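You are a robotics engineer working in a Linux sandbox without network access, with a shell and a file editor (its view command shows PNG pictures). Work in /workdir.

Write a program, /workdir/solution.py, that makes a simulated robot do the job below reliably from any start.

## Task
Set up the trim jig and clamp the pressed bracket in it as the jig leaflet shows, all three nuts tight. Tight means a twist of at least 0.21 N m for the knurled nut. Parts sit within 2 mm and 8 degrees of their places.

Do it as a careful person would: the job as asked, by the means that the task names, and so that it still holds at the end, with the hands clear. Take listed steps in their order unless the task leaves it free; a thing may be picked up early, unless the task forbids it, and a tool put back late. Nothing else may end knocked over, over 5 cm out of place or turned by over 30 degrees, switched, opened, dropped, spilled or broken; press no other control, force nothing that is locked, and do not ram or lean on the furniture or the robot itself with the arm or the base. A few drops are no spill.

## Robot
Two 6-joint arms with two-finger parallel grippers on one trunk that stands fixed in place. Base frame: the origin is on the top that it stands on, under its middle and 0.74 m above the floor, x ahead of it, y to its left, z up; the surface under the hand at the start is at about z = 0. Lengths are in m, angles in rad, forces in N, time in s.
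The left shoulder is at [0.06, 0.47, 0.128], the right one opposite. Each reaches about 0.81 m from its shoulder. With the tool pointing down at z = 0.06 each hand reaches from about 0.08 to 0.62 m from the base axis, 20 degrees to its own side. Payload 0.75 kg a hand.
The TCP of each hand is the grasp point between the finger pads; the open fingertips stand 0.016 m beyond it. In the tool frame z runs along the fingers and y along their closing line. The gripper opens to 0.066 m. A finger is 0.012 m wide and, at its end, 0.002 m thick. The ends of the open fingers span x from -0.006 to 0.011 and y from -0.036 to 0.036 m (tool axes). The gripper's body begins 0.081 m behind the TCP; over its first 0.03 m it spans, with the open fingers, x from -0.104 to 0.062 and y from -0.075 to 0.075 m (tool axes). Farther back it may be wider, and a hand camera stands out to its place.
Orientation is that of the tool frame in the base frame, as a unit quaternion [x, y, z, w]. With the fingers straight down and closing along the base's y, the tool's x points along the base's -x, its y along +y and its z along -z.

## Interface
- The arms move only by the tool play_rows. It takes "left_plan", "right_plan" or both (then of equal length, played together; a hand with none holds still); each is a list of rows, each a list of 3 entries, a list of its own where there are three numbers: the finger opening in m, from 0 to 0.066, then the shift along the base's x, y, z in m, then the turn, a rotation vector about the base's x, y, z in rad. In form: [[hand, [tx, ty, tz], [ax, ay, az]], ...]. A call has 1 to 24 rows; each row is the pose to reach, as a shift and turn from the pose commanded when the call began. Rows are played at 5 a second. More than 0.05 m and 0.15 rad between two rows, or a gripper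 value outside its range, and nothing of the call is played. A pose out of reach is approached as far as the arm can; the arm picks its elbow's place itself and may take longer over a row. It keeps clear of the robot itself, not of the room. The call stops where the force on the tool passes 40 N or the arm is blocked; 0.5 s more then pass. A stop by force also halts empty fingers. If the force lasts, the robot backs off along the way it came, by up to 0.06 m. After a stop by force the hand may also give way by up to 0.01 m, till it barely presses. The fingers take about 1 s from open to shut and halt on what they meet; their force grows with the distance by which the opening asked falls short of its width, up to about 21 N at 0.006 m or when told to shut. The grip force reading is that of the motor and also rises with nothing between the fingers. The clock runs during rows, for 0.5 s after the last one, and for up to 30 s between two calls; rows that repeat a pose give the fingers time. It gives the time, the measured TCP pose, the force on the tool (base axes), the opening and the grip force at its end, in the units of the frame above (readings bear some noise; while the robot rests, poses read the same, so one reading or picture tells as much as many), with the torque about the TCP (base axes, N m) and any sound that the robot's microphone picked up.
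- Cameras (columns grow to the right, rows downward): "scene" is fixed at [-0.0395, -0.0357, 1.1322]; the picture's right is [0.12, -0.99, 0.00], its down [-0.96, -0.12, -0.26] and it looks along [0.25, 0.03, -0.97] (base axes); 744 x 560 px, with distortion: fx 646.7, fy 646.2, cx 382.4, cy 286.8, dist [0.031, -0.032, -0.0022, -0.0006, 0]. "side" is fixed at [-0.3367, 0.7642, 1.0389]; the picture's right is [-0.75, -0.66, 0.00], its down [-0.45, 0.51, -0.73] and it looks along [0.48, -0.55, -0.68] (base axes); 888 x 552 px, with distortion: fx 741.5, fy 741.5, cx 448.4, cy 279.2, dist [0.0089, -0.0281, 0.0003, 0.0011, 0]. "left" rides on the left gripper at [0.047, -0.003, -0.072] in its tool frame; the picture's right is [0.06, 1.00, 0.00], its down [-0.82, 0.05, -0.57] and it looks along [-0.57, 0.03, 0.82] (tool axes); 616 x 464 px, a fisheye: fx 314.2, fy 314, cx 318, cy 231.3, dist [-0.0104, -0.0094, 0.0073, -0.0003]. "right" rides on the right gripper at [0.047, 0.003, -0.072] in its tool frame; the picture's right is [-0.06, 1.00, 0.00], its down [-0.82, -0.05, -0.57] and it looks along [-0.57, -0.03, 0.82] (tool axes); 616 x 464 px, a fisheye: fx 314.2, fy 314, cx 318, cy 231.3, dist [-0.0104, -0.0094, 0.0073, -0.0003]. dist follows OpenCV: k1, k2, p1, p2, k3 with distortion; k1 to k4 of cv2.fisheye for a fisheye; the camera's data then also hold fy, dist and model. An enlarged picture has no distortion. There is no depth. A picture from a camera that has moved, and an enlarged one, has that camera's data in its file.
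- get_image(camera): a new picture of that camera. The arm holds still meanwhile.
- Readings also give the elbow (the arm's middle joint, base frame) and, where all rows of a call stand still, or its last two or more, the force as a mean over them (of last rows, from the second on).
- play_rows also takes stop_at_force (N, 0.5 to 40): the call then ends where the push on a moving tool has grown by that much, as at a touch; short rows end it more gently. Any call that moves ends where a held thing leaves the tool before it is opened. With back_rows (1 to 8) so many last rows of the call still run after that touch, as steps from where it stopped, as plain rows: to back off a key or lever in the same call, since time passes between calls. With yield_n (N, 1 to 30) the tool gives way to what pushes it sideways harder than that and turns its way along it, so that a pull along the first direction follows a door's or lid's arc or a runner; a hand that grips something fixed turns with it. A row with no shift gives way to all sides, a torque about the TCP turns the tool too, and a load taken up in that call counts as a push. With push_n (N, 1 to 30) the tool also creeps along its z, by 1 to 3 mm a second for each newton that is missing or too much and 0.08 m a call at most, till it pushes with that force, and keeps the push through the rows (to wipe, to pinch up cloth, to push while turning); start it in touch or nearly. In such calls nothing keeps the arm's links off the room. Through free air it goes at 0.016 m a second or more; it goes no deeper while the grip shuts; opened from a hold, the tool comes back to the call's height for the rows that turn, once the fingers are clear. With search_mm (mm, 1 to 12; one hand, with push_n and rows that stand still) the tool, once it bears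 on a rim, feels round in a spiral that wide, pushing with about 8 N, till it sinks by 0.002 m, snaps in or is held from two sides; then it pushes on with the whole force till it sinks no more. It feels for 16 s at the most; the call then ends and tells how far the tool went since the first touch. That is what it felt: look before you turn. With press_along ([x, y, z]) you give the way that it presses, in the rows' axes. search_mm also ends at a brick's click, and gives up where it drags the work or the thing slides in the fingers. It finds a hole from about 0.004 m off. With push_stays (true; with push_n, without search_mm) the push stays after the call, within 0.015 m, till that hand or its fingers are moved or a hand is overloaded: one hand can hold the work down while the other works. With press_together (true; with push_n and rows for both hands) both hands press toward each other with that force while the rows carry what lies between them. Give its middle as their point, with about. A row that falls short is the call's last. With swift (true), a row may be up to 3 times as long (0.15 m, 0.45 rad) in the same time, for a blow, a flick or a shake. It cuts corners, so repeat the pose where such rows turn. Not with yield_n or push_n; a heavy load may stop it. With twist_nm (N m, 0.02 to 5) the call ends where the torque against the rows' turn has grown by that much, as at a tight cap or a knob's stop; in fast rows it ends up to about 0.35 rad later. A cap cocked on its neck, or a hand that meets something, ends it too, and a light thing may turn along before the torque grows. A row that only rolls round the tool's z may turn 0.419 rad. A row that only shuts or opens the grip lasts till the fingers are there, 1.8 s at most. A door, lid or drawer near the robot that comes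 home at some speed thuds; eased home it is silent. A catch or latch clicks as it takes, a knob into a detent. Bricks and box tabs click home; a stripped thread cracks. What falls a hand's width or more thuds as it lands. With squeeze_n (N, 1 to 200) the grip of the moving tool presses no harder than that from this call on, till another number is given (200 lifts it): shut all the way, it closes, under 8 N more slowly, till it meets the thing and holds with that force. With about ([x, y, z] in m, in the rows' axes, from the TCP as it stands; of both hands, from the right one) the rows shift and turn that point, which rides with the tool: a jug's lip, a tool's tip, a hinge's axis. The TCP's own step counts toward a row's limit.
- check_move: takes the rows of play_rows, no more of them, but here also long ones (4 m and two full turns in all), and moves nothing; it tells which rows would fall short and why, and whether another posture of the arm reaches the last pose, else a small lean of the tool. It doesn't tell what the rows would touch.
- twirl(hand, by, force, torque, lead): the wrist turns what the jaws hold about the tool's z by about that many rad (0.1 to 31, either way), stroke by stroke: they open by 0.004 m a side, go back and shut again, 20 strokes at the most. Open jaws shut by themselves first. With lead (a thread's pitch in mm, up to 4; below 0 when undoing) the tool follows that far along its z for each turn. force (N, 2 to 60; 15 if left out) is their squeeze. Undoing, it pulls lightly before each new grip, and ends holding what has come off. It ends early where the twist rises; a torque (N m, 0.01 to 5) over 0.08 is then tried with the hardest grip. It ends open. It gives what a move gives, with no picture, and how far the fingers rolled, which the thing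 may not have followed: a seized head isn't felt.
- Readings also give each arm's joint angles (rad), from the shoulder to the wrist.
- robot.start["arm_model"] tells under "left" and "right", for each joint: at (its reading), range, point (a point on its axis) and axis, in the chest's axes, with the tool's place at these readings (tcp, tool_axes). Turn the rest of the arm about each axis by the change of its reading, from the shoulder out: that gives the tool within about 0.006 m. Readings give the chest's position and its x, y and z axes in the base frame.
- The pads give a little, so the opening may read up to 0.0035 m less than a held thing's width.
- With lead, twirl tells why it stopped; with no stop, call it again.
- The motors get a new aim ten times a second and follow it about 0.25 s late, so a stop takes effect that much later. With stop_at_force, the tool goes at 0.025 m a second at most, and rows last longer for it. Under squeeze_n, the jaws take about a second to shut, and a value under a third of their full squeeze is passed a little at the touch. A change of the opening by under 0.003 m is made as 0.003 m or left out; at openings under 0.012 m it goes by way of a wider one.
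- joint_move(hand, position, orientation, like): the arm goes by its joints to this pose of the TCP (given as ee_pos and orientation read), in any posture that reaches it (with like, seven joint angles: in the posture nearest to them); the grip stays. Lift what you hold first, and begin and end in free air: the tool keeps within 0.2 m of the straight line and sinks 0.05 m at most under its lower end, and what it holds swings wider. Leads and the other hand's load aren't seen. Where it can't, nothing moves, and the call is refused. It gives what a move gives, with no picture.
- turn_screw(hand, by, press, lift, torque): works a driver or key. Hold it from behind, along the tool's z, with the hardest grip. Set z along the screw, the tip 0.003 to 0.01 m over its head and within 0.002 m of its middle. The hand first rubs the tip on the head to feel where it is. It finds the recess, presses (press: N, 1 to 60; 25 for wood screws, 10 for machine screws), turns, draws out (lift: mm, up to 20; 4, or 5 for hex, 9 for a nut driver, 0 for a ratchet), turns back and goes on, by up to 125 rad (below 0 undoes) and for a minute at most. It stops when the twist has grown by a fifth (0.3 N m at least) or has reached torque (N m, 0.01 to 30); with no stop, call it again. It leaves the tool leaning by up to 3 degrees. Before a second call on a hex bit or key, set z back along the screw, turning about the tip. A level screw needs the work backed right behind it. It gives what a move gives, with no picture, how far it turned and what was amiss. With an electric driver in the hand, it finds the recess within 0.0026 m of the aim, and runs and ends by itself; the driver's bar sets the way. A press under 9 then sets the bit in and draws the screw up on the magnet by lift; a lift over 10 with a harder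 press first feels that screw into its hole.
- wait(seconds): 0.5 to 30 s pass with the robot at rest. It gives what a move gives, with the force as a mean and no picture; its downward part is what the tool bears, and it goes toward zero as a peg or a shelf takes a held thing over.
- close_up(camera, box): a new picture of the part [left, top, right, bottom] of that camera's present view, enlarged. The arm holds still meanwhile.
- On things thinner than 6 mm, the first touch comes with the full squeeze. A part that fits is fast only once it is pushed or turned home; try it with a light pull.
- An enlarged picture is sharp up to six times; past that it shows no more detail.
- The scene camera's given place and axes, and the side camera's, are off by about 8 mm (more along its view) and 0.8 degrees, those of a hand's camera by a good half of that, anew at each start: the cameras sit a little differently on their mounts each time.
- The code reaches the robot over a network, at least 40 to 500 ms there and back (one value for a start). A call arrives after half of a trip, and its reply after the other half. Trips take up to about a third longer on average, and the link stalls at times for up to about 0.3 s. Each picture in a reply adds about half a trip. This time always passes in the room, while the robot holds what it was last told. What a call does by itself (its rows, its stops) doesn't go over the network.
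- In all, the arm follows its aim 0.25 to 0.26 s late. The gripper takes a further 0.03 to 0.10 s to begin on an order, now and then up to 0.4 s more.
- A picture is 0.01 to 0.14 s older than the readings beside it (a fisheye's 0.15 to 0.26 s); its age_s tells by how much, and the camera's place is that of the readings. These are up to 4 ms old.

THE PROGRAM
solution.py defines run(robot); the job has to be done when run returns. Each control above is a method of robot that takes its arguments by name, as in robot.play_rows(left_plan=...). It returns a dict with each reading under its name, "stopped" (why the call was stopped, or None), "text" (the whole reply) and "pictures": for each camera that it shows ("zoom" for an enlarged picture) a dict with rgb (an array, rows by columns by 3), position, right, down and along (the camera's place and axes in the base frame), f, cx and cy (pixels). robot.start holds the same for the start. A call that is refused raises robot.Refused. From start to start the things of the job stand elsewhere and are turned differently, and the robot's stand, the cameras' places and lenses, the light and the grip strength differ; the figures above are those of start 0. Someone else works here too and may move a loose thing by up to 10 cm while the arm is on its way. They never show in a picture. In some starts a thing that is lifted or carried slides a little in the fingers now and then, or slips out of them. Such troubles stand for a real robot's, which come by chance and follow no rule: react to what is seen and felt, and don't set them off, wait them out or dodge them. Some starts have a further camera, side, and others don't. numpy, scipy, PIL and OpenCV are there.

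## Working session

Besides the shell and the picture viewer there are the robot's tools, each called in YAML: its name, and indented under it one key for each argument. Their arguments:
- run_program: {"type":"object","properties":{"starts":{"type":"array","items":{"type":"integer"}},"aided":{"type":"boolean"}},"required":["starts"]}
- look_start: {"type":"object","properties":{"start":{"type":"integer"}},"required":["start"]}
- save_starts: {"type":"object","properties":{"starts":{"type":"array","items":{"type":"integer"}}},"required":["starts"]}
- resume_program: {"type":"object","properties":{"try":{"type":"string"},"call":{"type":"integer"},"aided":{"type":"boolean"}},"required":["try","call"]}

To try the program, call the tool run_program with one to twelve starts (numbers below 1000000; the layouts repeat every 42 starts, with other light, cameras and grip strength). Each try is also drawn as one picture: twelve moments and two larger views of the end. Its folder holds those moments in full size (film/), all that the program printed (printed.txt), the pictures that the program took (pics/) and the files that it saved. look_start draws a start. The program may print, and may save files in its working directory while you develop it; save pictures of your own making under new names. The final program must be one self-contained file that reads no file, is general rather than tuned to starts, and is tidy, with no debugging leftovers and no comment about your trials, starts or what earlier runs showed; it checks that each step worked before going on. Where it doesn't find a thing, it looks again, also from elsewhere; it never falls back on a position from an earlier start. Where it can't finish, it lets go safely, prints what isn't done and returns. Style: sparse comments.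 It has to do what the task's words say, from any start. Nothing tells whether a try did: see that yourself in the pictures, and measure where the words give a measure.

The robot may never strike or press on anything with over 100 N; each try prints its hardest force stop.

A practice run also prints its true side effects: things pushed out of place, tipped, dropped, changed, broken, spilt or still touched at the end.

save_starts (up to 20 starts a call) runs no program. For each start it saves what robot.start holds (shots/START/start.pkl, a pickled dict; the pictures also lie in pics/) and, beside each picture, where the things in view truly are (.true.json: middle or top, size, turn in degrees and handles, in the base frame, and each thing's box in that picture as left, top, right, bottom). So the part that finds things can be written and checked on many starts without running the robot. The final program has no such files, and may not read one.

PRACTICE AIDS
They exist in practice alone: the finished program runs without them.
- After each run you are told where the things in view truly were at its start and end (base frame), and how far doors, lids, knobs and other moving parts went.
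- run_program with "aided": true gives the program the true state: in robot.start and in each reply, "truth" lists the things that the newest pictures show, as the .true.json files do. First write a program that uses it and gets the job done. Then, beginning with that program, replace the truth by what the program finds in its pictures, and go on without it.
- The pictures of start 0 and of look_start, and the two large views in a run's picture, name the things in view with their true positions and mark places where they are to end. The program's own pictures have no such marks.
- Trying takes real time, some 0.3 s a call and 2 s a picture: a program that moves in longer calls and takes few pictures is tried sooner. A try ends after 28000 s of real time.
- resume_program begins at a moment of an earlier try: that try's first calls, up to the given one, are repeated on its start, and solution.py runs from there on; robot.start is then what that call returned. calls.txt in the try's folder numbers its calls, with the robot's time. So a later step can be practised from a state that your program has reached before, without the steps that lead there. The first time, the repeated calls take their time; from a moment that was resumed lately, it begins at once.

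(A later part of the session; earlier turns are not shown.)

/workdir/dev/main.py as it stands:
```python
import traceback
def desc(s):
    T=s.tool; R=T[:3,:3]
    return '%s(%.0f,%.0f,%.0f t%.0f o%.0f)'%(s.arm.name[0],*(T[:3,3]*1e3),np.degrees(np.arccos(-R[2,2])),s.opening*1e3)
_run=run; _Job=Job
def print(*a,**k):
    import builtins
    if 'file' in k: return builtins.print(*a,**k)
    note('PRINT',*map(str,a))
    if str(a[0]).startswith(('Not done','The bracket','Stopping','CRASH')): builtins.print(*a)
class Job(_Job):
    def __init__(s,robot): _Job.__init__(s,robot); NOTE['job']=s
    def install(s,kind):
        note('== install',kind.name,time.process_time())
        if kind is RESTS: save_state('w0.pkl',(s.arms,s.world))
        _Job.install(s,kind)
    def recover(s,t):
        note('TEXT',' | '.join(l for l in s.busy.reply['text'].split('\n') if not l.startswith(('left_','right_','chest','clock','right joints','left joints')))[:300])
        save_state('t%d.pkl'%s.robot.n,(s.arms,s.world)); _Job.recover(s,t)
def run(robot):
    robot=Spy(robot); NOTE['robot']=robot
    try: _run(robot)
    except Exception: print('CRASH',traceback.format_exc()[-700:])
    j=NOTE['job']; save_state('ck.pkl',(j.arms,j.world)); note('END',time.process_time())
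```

```bash
cd /workdir && wc -l src/*.py dev/devlog.py dev/main.py && cat src/00_head.py src/10_arm.py src/15_shapes.py
```

```text
    97 src/00_head.py
   245 src/10_arm.py
   163 src/15_shapes.py
   112 src/20_view.py
   104 src/25_fit.py
   110 src/30_calib.py
    57 src/35_colour.py
   164 src/40_world.py
    78 src/42_kinds.py
   244 src/45_find.py
   144 src/50_plan.py
   117 src/60_cell.py
   180 src/70_handle.py
   180 src/80_job.py
    49 dev/devlog.py
    24 dev/main.py
  2068 total
"""Sets up the trim jig and clamps the bracket in it, in the leaflet's order."""
from contextlib import suppress
from copy import copy
from functools import cache
from itertools import product

import cv2
import numpy as np
from scipy.ndimage import grey_dilation, grey_opening, map_coordinates
from scipy.optimize import least_squares
from scipy.spatial.transform import Rotation

MM = 1e-3
X, Y, Z = np.eye(3)
DOWN = np.diag([-1.0, 1.0, -1.0])


class Trouble(Exception):
    """A step did not work out."""


class Lost(Trouble):
    """A part is not where it was taken to be."""

    def __init__(self, part, p):
        super().__init__('the %s is not where it should be' % part.kind.name)
        self.part, self.p = part, p


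# ---------------------------------------------------------------- poses

def unit(v):
    return v / np.maximum(np.linalg.norm(v, axis=-1, keepdims=True), 1e-12)


def turn(w):
    return Rotation.from_rotvec(w).as_matrix()


def turn_of(R):
    return Rotation.from_matrix(R).as_rotvec()


def spin(axis, a):
    """Rotation(s) by a about coordinate axis 0, 1 or 2."""
    a = np.asarray(a, float)
    R = np.zeros(a.shape + (3, 3))
    i, j = (axis + 1) % 3, (axis + 2) % 3
    R[..., axis, axis] = 1
    R[..., i, i] = R[..., j, j] = np.cos(a)
    R[..., j, i] = np.sin(a)
    R[..., i, j] = -np.sin(a)
    return R


def pose(p=(0, 0, 0), R=np.eye(3)):
    p, R = np.asarray(p, float), np.asarray(R, float)
    T = np.zeros(np.broadcast_shapes(p.shape[:-1], R.shape[:-2]) + (4, 4))
    T[..., :3, :3], T[..., :3, 3], T[..., 3, 3] = R, p, 1
    return T


def flat(x, y, yaw, z=0.0):
    return pose((x, y, z), spin(2, yaw))


def inv(T):
    Rt = np.swapaxes(T[..., :3, :3], -1, -2)
    return pose(-(Rt @ T[..., :3, 3:])[..., 0], Rt)


def apply(T, P):
    return np.asarray(P) @ T[:3, :3].T + T[:3, 3]


def shifted(T, d):
    return pose(T[..., :3, 3] + d, T[..., :3, :3])


def twist(x):
    return pose(x[:3], turn(x[3:6]))


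def yaw_of(T):
    return np.arctan2(T[1, 0], T[0, 0])


def angle(a, b):
    return np.arccos(np.clip(unit(a) @ unit(b), -1, 1))


def frame_along(z, x=X):
    """Rotation whose third axis is z and whose first axis is nearest to x."""
    z = unit(np.asarray(z, float))
    y = np.cross(z, x if abs(unit(x) @ z) < 0.999 else Y)
    y = unit(y)
    return np.column_stack([np.cross(y, z), y, z])
# ---------------------------------------------------------------- arms

UPPER, CRANK, FOREARM, HAND = 0.3, 0.0595, 0.3, 0.1998
Q_LOW = np.array([-2.6, -1.5, 0.50, -2.2, 0.22, -2.93])
Q_HIGH = np.array([2.6, 1.16, 2.85, 2.2, 2.10, 2.93])
OPEN, PAD_GIVE = 0.066, 1.6 * MM
SLIP = np.array([0.9, 1.5, 1.5, 2.2, 2.0, 1.5]) * MM
TRUST = np.array([0.7, 0.8, 0.7, 0.5, 0.5, 0.5])
SUBSETS = (np.arange(1, 64)[:, None] >> np.arange(6) & 1).astype(bool)


class Arm:
    """One arm. Joint angles and poses are the calibrated ones; those of the robot's own model are called plain."""

    def __init__(self, robot, name):
        self.robot, self.name = robot, name
        start = robot.start
        model = start['arm_model'][name]
        chest = np.array(start['chest position'])
        self.base = np.array(model['point'][1]) + np.round(chest, 3)
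        self.side = np.sign(self.base[1])
        self.signs = np.array([-1, 1, 1, -1, 1, -1.0]) if model['axis'][0][2] < 0 else np.ones(6)
        tool = pose(np.array(model['tcp']) + chest, np.array(model['tool_axes']).T)
        self.nominal_mount = inv(tool) @ given_pose(start['pictures'][name])
        self.nominal_mount[:3, :3] = Rotation.from_matrix(self.nominal_mount[:3, :3]).as_matrix()
        self.offsets, self.mount_error, self.stand = np.zeros(6), np.zeros(6), np.eye(4)
        self.opening = min(start[name + '_grip_width'], OPEN)
        self.load = 0.0
        self.read(start)
        self.lose_track()

    def plain_links(self, q):
        """Frames of the upper arm, the forearm and the tool."""
        R1 = spin(2, q[..., 0]) @ spin(1, q[..., 1])
        R2 = R1 @ spin(1, q[..., 2])
        R = R2 @ spin(2, q[..., 3]) @ spin(1, q[..., 4]) @ spin(2, q[..., 5])
        elbow = self.base + R1 @ np.array([CRANK, 0, UPPER])
        tcp = elbow + R2[..., 2] * FOREARM + R[..., 2] * HAND
        return pose(self.base, R1), pose(elbow, R2), pose(tcp, R)

    def links(self, q):
        return [self.stand @ T for T in self.plain_links(q)]

    def plain_fk(self, q):
        return self.plain_links(np.asarray(q))[2]

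    def fk(self, q):
        return self.stand @ self.plain_fk(q)

    def ik(self, T):
        """Joint angles for pose(s) T, and their distance from the nearest limit."""
        return self.plain_ik(inv(self.stand) @ T)

    def plain_ik(self, T):
        R = T[..., :3, :3]
        w = T[..., :3, 3] - R[..., 2] * HAND - self.base
        upper, crank = np.hypot(UPPER, CRANK), np.arctan2(CRANK, UPPER)
        cos = ((w ** 2).sum(-1) - upper ** 2 - FOREARM ** 2) / (2 * upper * FOREARM)
        bend = np.arccos(np.clip(cos, -1, 1))
        q0 = np.arctan2(w[..., 1], w[..., 0])
        q1 = (np.arctan2(np.hypot(w[..., 0], w[..., 1]), w[..., 2]) - crank
              - np.arctan2(FOREARM * np.sin(bend), upper + FOREARM * np.cos(bend)))
        M = np.swapaxes(spin(2, q0) @ spin(1, q1 + bend + crank), -1, -2) @ R
        q = np.stack([q0, q1, bend + crank, np.arctan2(M[..., 1, 2], M[..., 0, 2]),
                      np.arccos(np.clip(M[..., 2, 2], -1, 1)),
                      np.arctan2(M[..., 2, 1], -M[..., 2, 0])], -1)
        return q, np.minimum(q - Q_LOW, Q_HIGH - q).min(-1)

    def jacobian(self, q, point=None):
        upper, fore, tool = self.links(q)
        point = tool[:3, 3] if point is None else point
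        wrist = fore[:3, 3] + fore[:3, 2] * FOREARM
        axes = np.array([Z, fore[:3, 1], fore[:3, 1], fore[:3, 2],
                         fore[:3, :3] @ spin(2, q[3])[:, 1], tool[:3, 2]])
        pivots = np.array([upper[:3, 3], upper[:3, 3], fore[:3, 3], wrist, wrist, wrist])
        return np.vstack([np.cross(axes, point - pivots).T, axes.T])

    @property
    def q(self):
        return self.reading + self.offsets

    @property
    def tool(self):
        return self.fk(self.q)

    @property
    def mount(self):
        return pose(self.mount_error[:3]) @ self.nominal_mount @ pose(R=turn(self.mount_error[3:]))

    def read(self, reply):
        q = np.delete(reply[self.name + '_joint angles'], 2) * self.signs
        J = self.jacobian(q)[:3]
        miss = reply[self.name + '_ee_pos'] - self.plain_fk(q)[:3, 3]
        self.reading = q + np.linalg.solve(J.T @ J + 0.02 * np.eye(6), J.T @ miss)
        self.width = reply[self.name + '_grip_width']
        self.torque = np.array(reply[self.name + '_wrist_torque'])
        self.reply = reply

    def slack(self, q):
        """How far each joint hangs from its aim under gravity, and half its dead band."""
        _, fore, tool = self.plain_links(q)
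        out = spin(2, q[0])[:, 0]
        elbow, tip = (fore[:3, 3] - self.base) @ out, (tool[:3, 3] - self.base) @ out
        wrist = elbow + FOREARM * fore[:3, 2] @ out
        torque = 9.81 * (0.65 * elbow + 0.845 * wrist + 0.30 * tip) - 6.0
        sag = np.array([0.3, 22.5 + 3.3 * torque, 6.0, 0.5, 0.3, 0.3]) * MM
        band = np.array([3.2, 19.5 + 2.0 * torque, 8.0, 3.0, 3.6, 3.4]) * MM
        return sag + self.give(q, -9.81 * self.load * Z), band

    def give(self, q, force, point=None):
        """Joint deflection under a force on the tool."""
        return self.jacobian(q, point)[:3].T @ force / np.array([250, 265, 227, 80, 90, 60.0])

    def sync(self, q):
        """Goes to q by an absolute move, after which the commanded pose is known."""
        aim = q - self.offsets - self.slack(q)[0]
        T = self.plain_fk(aim)
        self.read(self.robot.joint_move(
            hand=self.name, position=T[:3, 3].tolist(), like=np.insert(aim * self.signs, 2, 0).tolist(),
            orientation=Rotation.from_matrix(T[:3, :3]).as_quat().tolist()))
        self.aim, self.command, self.wander, self.lost = aim, T, np.zeros(6), False

    def lose_track(self):
        """After a move that the robot ended itself, the commanded pose can only be guessed."""
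        reset = 'now the measured one' in self.reply['text']
        self.aim = self.reading - (0 if reset else self.slack(self.q)[0])
        self.command, self.wander, self.lost = self.plain_fk(self.aim), np.zeros(6), not reset

    def play(self, aims, openings=None, **options):
        """Plays joint aims as rows. Returns why the call was stopped, or None."""
        openings = [self.opening] * len(aims) if openings is None else openings
        steps, last = [], self.aim
        for aim, opening in zip(aims, openings):
            n, most = int(abs(aim[5] - last[5])) + 1, 0.146 if (aim - last)[:5].any() else 0.41
            while True:
                between = np.linspace(last, aim, n + 1)
                T = self.plain_fk(between)
                excess = max(np.linalg.norm(np.diff(T[:, :3, 3], axis=0), axis=1).max() / 0.048,
                             np.linalg.norm(turn_of((T[1:] @ inv(T[:-1]))[:, :3, :3]), axis=1).max() / most)
                if excess <= 1:
                    break
                n = max(n + 1, int(n * excess))
            steps += [(q, opening) for q in between[1:]]
            last = aim
        for i in range(0, len(steps), 24):
            A, chunk = self.command, steps[i:i + 24]
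            rows = [[float(opening), (B[:3, 3] - A[:3, 3]).round(4).tolist(),
                     turn_of(B[:3, :3] @ A[:3, :3].T).round(4).tolist()]
                    for B, opening in ((self.plain_fk(aim), opening) for aim, opening in chunk)]
            self.read(self.robot.play_rows(**{self.name + '_plan': rows}, **options))
            self.aim, self.opening = chunk[-1]
            self.command = pose(A[:3, 3] + rows[-1][1], turn(rows[-1][2]) @ A[:3, :3])
            if self.reply['stopped'] or 'out of reach' in self.reply['text']:
                self.lose_track()
                return self.reply['stopped'] or 'out of reach'
        return None

    def aim_for(self, q, way):
        """The aim that drags each joint to q in the given direction."""
        sag, band = self.slack(q)
        return q - self.offsets - sag - self.wander + way * band

    def follow(self, path, opening=None, push=None, rest=1, **options):
        """Follows joint waypoints, leading each joint by its dead band."""
        aims, last, way = [], self.q, np.zeros(6)
        for q in path:
            moving = np.abs(q - last) > 0.6 * MM
            way = np.where(moving, np.sign(q - last), way)
            if not aims:
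                aims.append(self.aim_for(last, 0.8 * way))
            aims.append(self.aim_for(q, way))
            last = np.where(moving, q, last)
        if push is not None:
            aims += [aims[-1] + self.give(q, push) * f for f in (0.5, 1.0)]
        aims += [aims[-1]] * rest
        stopped = self.play(aims, None if opening is None else [opening] * len(aims), **options)
        if push is None and not stopped:
            self.learn(q, way)
        return stopped

    def learn(self, q, way):
        limit = np.inf if self.lost else 15 * MM
        self.wander = np.clip(self.wander + (self.q - q) * np.abs(way) * TRUST, -limit, limit)

    def line(self, T, step=0.03, start=None):
        """Joint waypoints on the straight line to pose T."""
        A = self.tool if start is None else start
        d, w = T[:3, 3] - A[:3, 3], turn_of(T[:3, :3] @ A[:3, :3].T)
        n = int(max(np.linalg.norm(d) / step, np.linalg.norm(w) / (3 * step))) + 1
        f = np.arange(1, n + 1)[:, None] / n
        q, margin = self.ik(pose(A[:3, 3] + f * d, turn(f * w) @ A[:3, :3]))
        if margin.min() < -0.09:
            raise Trouble('a pose is out of reach')
        return list(q)

    def miss(self, T, point):
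        return np.r_[apply(T, point) - apply(self.tool, point), turn_of(T[:3, :3] @ self.tool[:3, :3].T)]

    def nudge(self, T, point, tolerance):
        """One small move toward T. Joints stick and slip, so only those that are worth it are moved."""
        J = self.jacobian(self.q, apply(self.tool, point))
        Jw, error = J / tolerance[:, None], self.miss(T, point) / tolerance
        best = (np.inf, None, None)
        for joints in SUBSETS:
            step = np.zeros(6)
            step[joints] = np.linalg.solve(Jw[:, joints].T @ Jw[:, joints] + np.eye(joints.sum()) * 100,
                                           Jw[:, joints].T @ error)
            aim = np.where(joints, self.aim_for(self.q + step, np.sign(step)), self.aim)
            travel = np.linalg.norm(J[:3] @ (aim - self.aim))
            cost = (((Jw @ step - error) ** 2).sum() + ((Jw * SLIP * joints) ** 2).sum()
                    + min(travel, 0.015) * 0.06 * MM / tolerance[0] ** 2)
            best = min(best, (cost, step, aim), key=lambda b: b[0])
        goal = self.q + best[1]
        stopped = self.play([best[2]] * 2)
        if not stopped:
            self.learn(goal, np.sign(best[1]))
        return stopped

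    def settle(self, T, point=(0, 0, 0), across=0.6 * MM, along=1.0 * MM, lean=0.015, tries=8):
        """Small corrections till the given point of the tool is where pose T puts it."""
        for _ in range(tries + 1):
            miss = self.miss(T, point)
            if np.hypot(*miss[:2]) < across and abs(miss[2]) < along and np.linalg.norm(miss[3:]) < lean:
                return True
            if _ == tries or self.nudge(T, point, np.array([across, across, along, lean, lean, lean])):
                return False

    def dip(self, depth, point, force):
        """Lowers a point of the tool by the shoulder alone, then presses and stirs it so that it finds a chamfer."""
        q, way, tip = self.q, np.eye(6)[1], apply(self.tool, point)
        step = way * depth / -self.jacobian(q, tip)[2, 1]
        aims = [self.aim_for(q + f * step, way) for f in (0, 0.5, 1)]
        stirs = [self.give(q, -min(k / 2 + 0.5, 1) * force * Z, tip) + self.give(q, stir * spin(2, 1.2 * k) @ X, tip) * (1 - way)
                 for k, stir in enumerate([0] * 2 + [2.0] * 3 + [3.5] * 11 + [1.5, 0, 0])]
        return self.play(aims + [aims[-1] + stir for stir in stirs])

    def roll(self, to, **options):
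        return self.play([np.r_[self.aim[:5], to - self.offsets[5]]] * 2, **options)

    def grip(self, opening):
        return self.play([self.aim], [opening])

    def holds(self, width):
        """Whether the shut fingers have something of about this width between them."""
        return self.opening == 0 and abs(self.width + PAD_GIVE - width) < 3.5 * MM
# ---------------------------------------------------------------- shapes (given in mm, kept in m)

class Section:
    """A plane outline with a table of the signed distance to it."""

    def __init__(self, corners, holes=()):
        self.corners = np.array(corners, float) * MM
        self.cell = max(np.ptp(self.corners, axis=0).max() / 250, 0.25 * MM)
        self.low = self.corners.min(0) - 0.03
        self.high = self.corners.max(0) + 0.03
        grid = np.stack(np.meshgrid(*map(np.arange, self.low, self.high + 2 * self.cell, [self.cell] * 2),
                                    indexing='ij'), -1)
        gap, inside = np.full(grid.shape[:2], np.inf), np.zeros(grid.shape[:2], bool)
        for a, b in zip(self.corners, np.roll(self.corners, -1, 0)):
            d, side = grid - a, b - a
            t = np.clip(d @ side / (side @ side), 0, 1)
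            gap = np.minimum(gap, np.linalg.norm(d - t[..., None] * side, axis=-1))
            if side[1]:
                inside ^= ((d[..., 1] < 0) != (d[..., 1] < side[1])) & (d[..., 0] < d[..., 1] * side[0] / side[1])
        self.table = np.where(inside, -gap, gap)
        for hole in np.reshape(holes, (-1, 3)) * MM:
            self.table = np.maximum(self.table, hole[2] - np.linalg.norm(grid - hole[:2], axis=-1))

    def distance(self, u, v):
        i, j = ((np.clip(w, self.low[k], self.high[k]) - self.low[k]) / self.cell for k, w in enumerate((u, v)))
        return map_coordinates(self.table, [i, j], order=1)


def circle(x, y, z, r, n=24):
    """Edge samples, as rows of a point and a direction, of a level circle."""
    a = (np.arange(n) + 0.5) * 2 * np.pi / n
    c, s = np.cos(a), np.sin(a)
    return np.c_[(x + r * c) * MM, (y + r * s) * MM, np.full(n, z * MM), -s, c, np.zeros(n)]


def stroke(a, b, step):
    """Edge samples of a straight line."""
    a, b = np.array(a, float), np.array(b, float)
    n = int(round(np.linalg.norm(b - a) / step))
    return np.c_[(a + (np.arange(n)[:, None] + 0.5) / max(n, 1) * (b - a)) * MM, np.tile(unit(b - a), (n, 1))]


def outline(corners, z, step):
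    return np.vstack([stroke([*a, z], [*b, z], step) for a, b in zip(corners, np.roll(corners, -1, 0))])


def moved(T, edges):
    return np.c_[apply(T, edges[:, :3]), edges[:, 3:] @ T[:3, :3].T]


def oblong(x, y):
    return [(-x, -y), (x, -y), (x, y), (-x, y)]


class Turned:
    """A body turned about z from a profile of (radius, height), from the bottom to the top."""

    def __init__(self, profile):
        self.profile = np.array(profile, float)
        self.section = Section(np.vstack([self.profile, self.profile[::-1] * (-1, 1)]))
        r = self.profile[:, 0].max()
        self.box = np.array([(-r, -r, profile[0][1]), (r, r, profile[-1][1])]) * MM
        self.rings = np.vstack([circle(0, 0, z, r, int(12 + 2.2 * r)) for r, z in profile])

    def distance(self, P):
        return self.section.distance(np.hypot(P[..., 0], P[..., 1]), P[..., 2])

    def edges(self, eye):
        edges, eye = [self.rings], eye / MM
        for (r0, z0), (r1, z1) in zip(self.profile, self.profile[1:]):
            if z1 - z0 > 1:
                cos = (r0 + (r1 - r0) / (z1 - z0) * (eye[2] - z0)) / max(np.hypot(*eye[:2]), 1e-6)
                for a in np.arctan2(eye[1], eye[0]) + np.arccos(cos) * np.array([-1, 1]) if abs(cos) < 1 else ():
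                    c, s = np.cos(a), np.sin(a)
                    edges.append(stroke((r0 * c, r0 * s, z0), (r1 * c, r1 * s, z1), 2.0))
        return np.vstack(edges)


class Slab:
    """An outline in x and y, with round holes (x, y, radius), drawn out between two heights."""

    def __init__(self, corners, bottom, top, step=5.0, holes=()):
        self.section = Section(corners, holes)
        self.box = np.c_[[np.min(corners, 0), np.max(corners, 0)], [bottom, top]] * MM
        self.lines = np.vstack([outline(corners, bottom, step), outline(corners, top, step)]
                               + [stroke([*c, bottom], [*c, top], step) for c in corners])

    def distance(self, P):
        across = self.section.distance(P[..., 0], P[..., 1])
        along = np.maximum(self.box[0, 2] - P[..., 2], P[..., 2] - self.box[1, 2])
        return np.minimum(np.maximum(across, along), 0) + np.hypot(np.maximum(across, 0), np.maximum(along, 0))

    def edges(self, eye):
        return self.lines


class Shape:
    """Solids, each at its pose, and further edges such as those of holes."""

    def __init__(self, solids, marks=(), marks_only=False):
        self.solids = [s if isinstance(s, tuple) else (s, np.eye(4)) for s in solids]
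        self.outlined = [] if marks_only else self.solids
        self.marks = np.vstack([np.zeros((0, 6)), *marks])
        corners = np.vstack([apply(T, np.array(np.meshgrid(*solid.box.T)).reshape(3, -1).T)
                             for solid, T in self.solids])
        self.box = np.array([corners.min(0), corners.max(0)])
        self.middle, self.radius = self.box.mean(0), np.linalg.norm(self.box[1] - self.box[0]) / 2

    def distance(self, P, far=0.025):
        """Signed distance, cut off at far."""
        gap = np.full(P.shape[:-1], far)
        for solid, T in self.solids:
            Q = apply(inv(T), P)
            near = ((Q > solid.box[0] - far) & (Q < solid.box[1] + far)).all(-1)
            if near.any():
                gap[near] = np.minimum(gap[near], solid.distance(Q[near]))
        return gap

    def edges(self, eye):
        return np.vstack([self.marks] + [moved(T, solid.edges(apply(inv(T), eye))) for solid, T in self.outlined])


def at(x, y, z=0.0):
    return pose(np.array([x, y, z]) * MM)


SPIGOT = [(4.4, 0), (5.9, 1.5), (5.9, 12)]
REST = Shape([Turned(SPIGOT + [(11, 12), (11, 31), (10, 32)])])
PIN = Shape([Turned(SPIGOT + [(11, 12), (11, 32), (4.4, 32), (4.4, 37.4), (1.2, 46)])])
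HEEL = Shape([Turned(SPIGOT + [(11, 12), (11, 34.8), (3, 34.8), (3, 38.6), (1.8, 40)])])
GUIDE = Shape([Turned(SPIGOT + [(10.35, 12), (10.35, 60), (5.3, 72)])])
NUT = Shape([Turned([(9, 0), (9, 6), (14, 6), (14, 17)])], [circle(0, 0, z, 4.2) for z in (0, 17)])
WASHER = Shape([Turned([(12, 0), (12, 4)])], [circle(0, 0, z, 5.2) for z in (0, 4)])
STRAP = Shape([Slab([(-42, -12), (22, -12), (38, -6), (38, 6), (22, 12), (-42, 12)], 0.5, 9.5, 3)],
              [circle(x, 0, z, r) for x, r in ((0, 5.35), (-32, 4.7)) for z in (0, 10)])
HAT = [(-46, 0), (46, 0), (46, 3), (20, 3), (18.5, 29.2), (-18.5, 29.2), (-20, 3), (-46, 3)]
PIN_HOLES = Shape([(Slab(HAT, -116, 116, 7), pose(R=spin(0, np.pi / 2)))], [circle(32, y, 3.1, 4.9) for y in (-96, 96)], True)
BRACKET = Shape(PIN_HOLES.solids, [PIN_HOLES.marks] + [circle(0, y, 29.3, 7.5) for y in (-70, 0, 70)])
STUD = Turned([(3.2, 18), (3.2, 30), (3.9, 31), (3.9, 65.5), (2.6, 66.7)])
BOLT = Turned([(7, 18), (7, 23)])

PLATE_TOP = 18 * MM
HOLES = [(x, y) for x in (-96, -32, 32, 96) for y in (-96, -48, 0, 48, 96)] + [(0, 128), (0, -128)]
STUDS = [(64, 0), (-64, 96), (-64, -96)]
PLATE_HOLES = np.array([(x, y, 18) for x, y in HOLES]) * MM
PLATE = Shape([Slab(oblong(115, 150), 0, 18, 12, [(x, y, 6.3) for x, y in HOLES])] + [(STUD, at(*s)) for s in STUDS]
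              + [(BOLT, at(*b)) for b in oblong(102, 138)], [circle(x, y, 18, 6.3, 16) for x, y in HOLES])

RACK_HOLES = [(x, y) for x in (-81, -27, 27, 81) for y in (-54, 0, 54)]
RACK = Shape([Slab(oblong(106, 78), 0, 19, 10, [(x, y, 6.5) for x, y in RACK_HOLES])],
             [circle(x, y, 19, 6.5, 16) for x, y in RACK_HOLES])
PEDESTAL, SPIKE = Turned([(8, 4), (8, 15), (3.3, 15), (3.3, 19)]), Turned([(8, 4), (8, 14), (3.3, 14), (3.3, 22)])
RAIL = Slab(oblong(4, 58), 4, 15, 8)
TRAY = Shape([Slab(oblong(105, 65), 0, 4, 6), (RAIL, at(35, 0)), (RAIL, at(75, 0))]
             + [(solid, at(x, y)) for solid, x in ((PEDESTAL, -27), (SPIKE, -83)) for y in (-46, 0, 46)])
TRAY_PLACES = [(shape, at(x, y, 15)) for shape, x in ((STRAP, 57), (WASHER, -27)) for y in (-46, 0, 46)]
FULL_TRAY = Shape(TRAY.solids + [(shape.solids[0][0], T) for shape, T in TRAY_PLACES])
LEAFLET = Shape([(Slab([(0, 2), (148, 259), (185, 2)], -210, 210, 10), pose(R=spin(0, np.pi / 2)))])
MAST = Shape([Turned([(50, 0), (50, 42), (36, 42), (36, 100)]),
              (Turned([(20, 0), (20, 500)]), pose((-0.004, 0, 0.09), spin(1, -0.33)))])
SHOULDER = Shape([Turned([(108, 0), (108, 14), (78, 14), (78, 80), (62, 80), (62, 160)]),
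                  (Slab(oblong(70, 55), 0, 65, 50), at(-140, 0))])
SHOULDER_GUARD = Shape([Slab([(-210, -110), (115, -110), (115, 110), (-210, 110)], 0, 86, 50), Turned([(76, 0), (76, 172)])])
```

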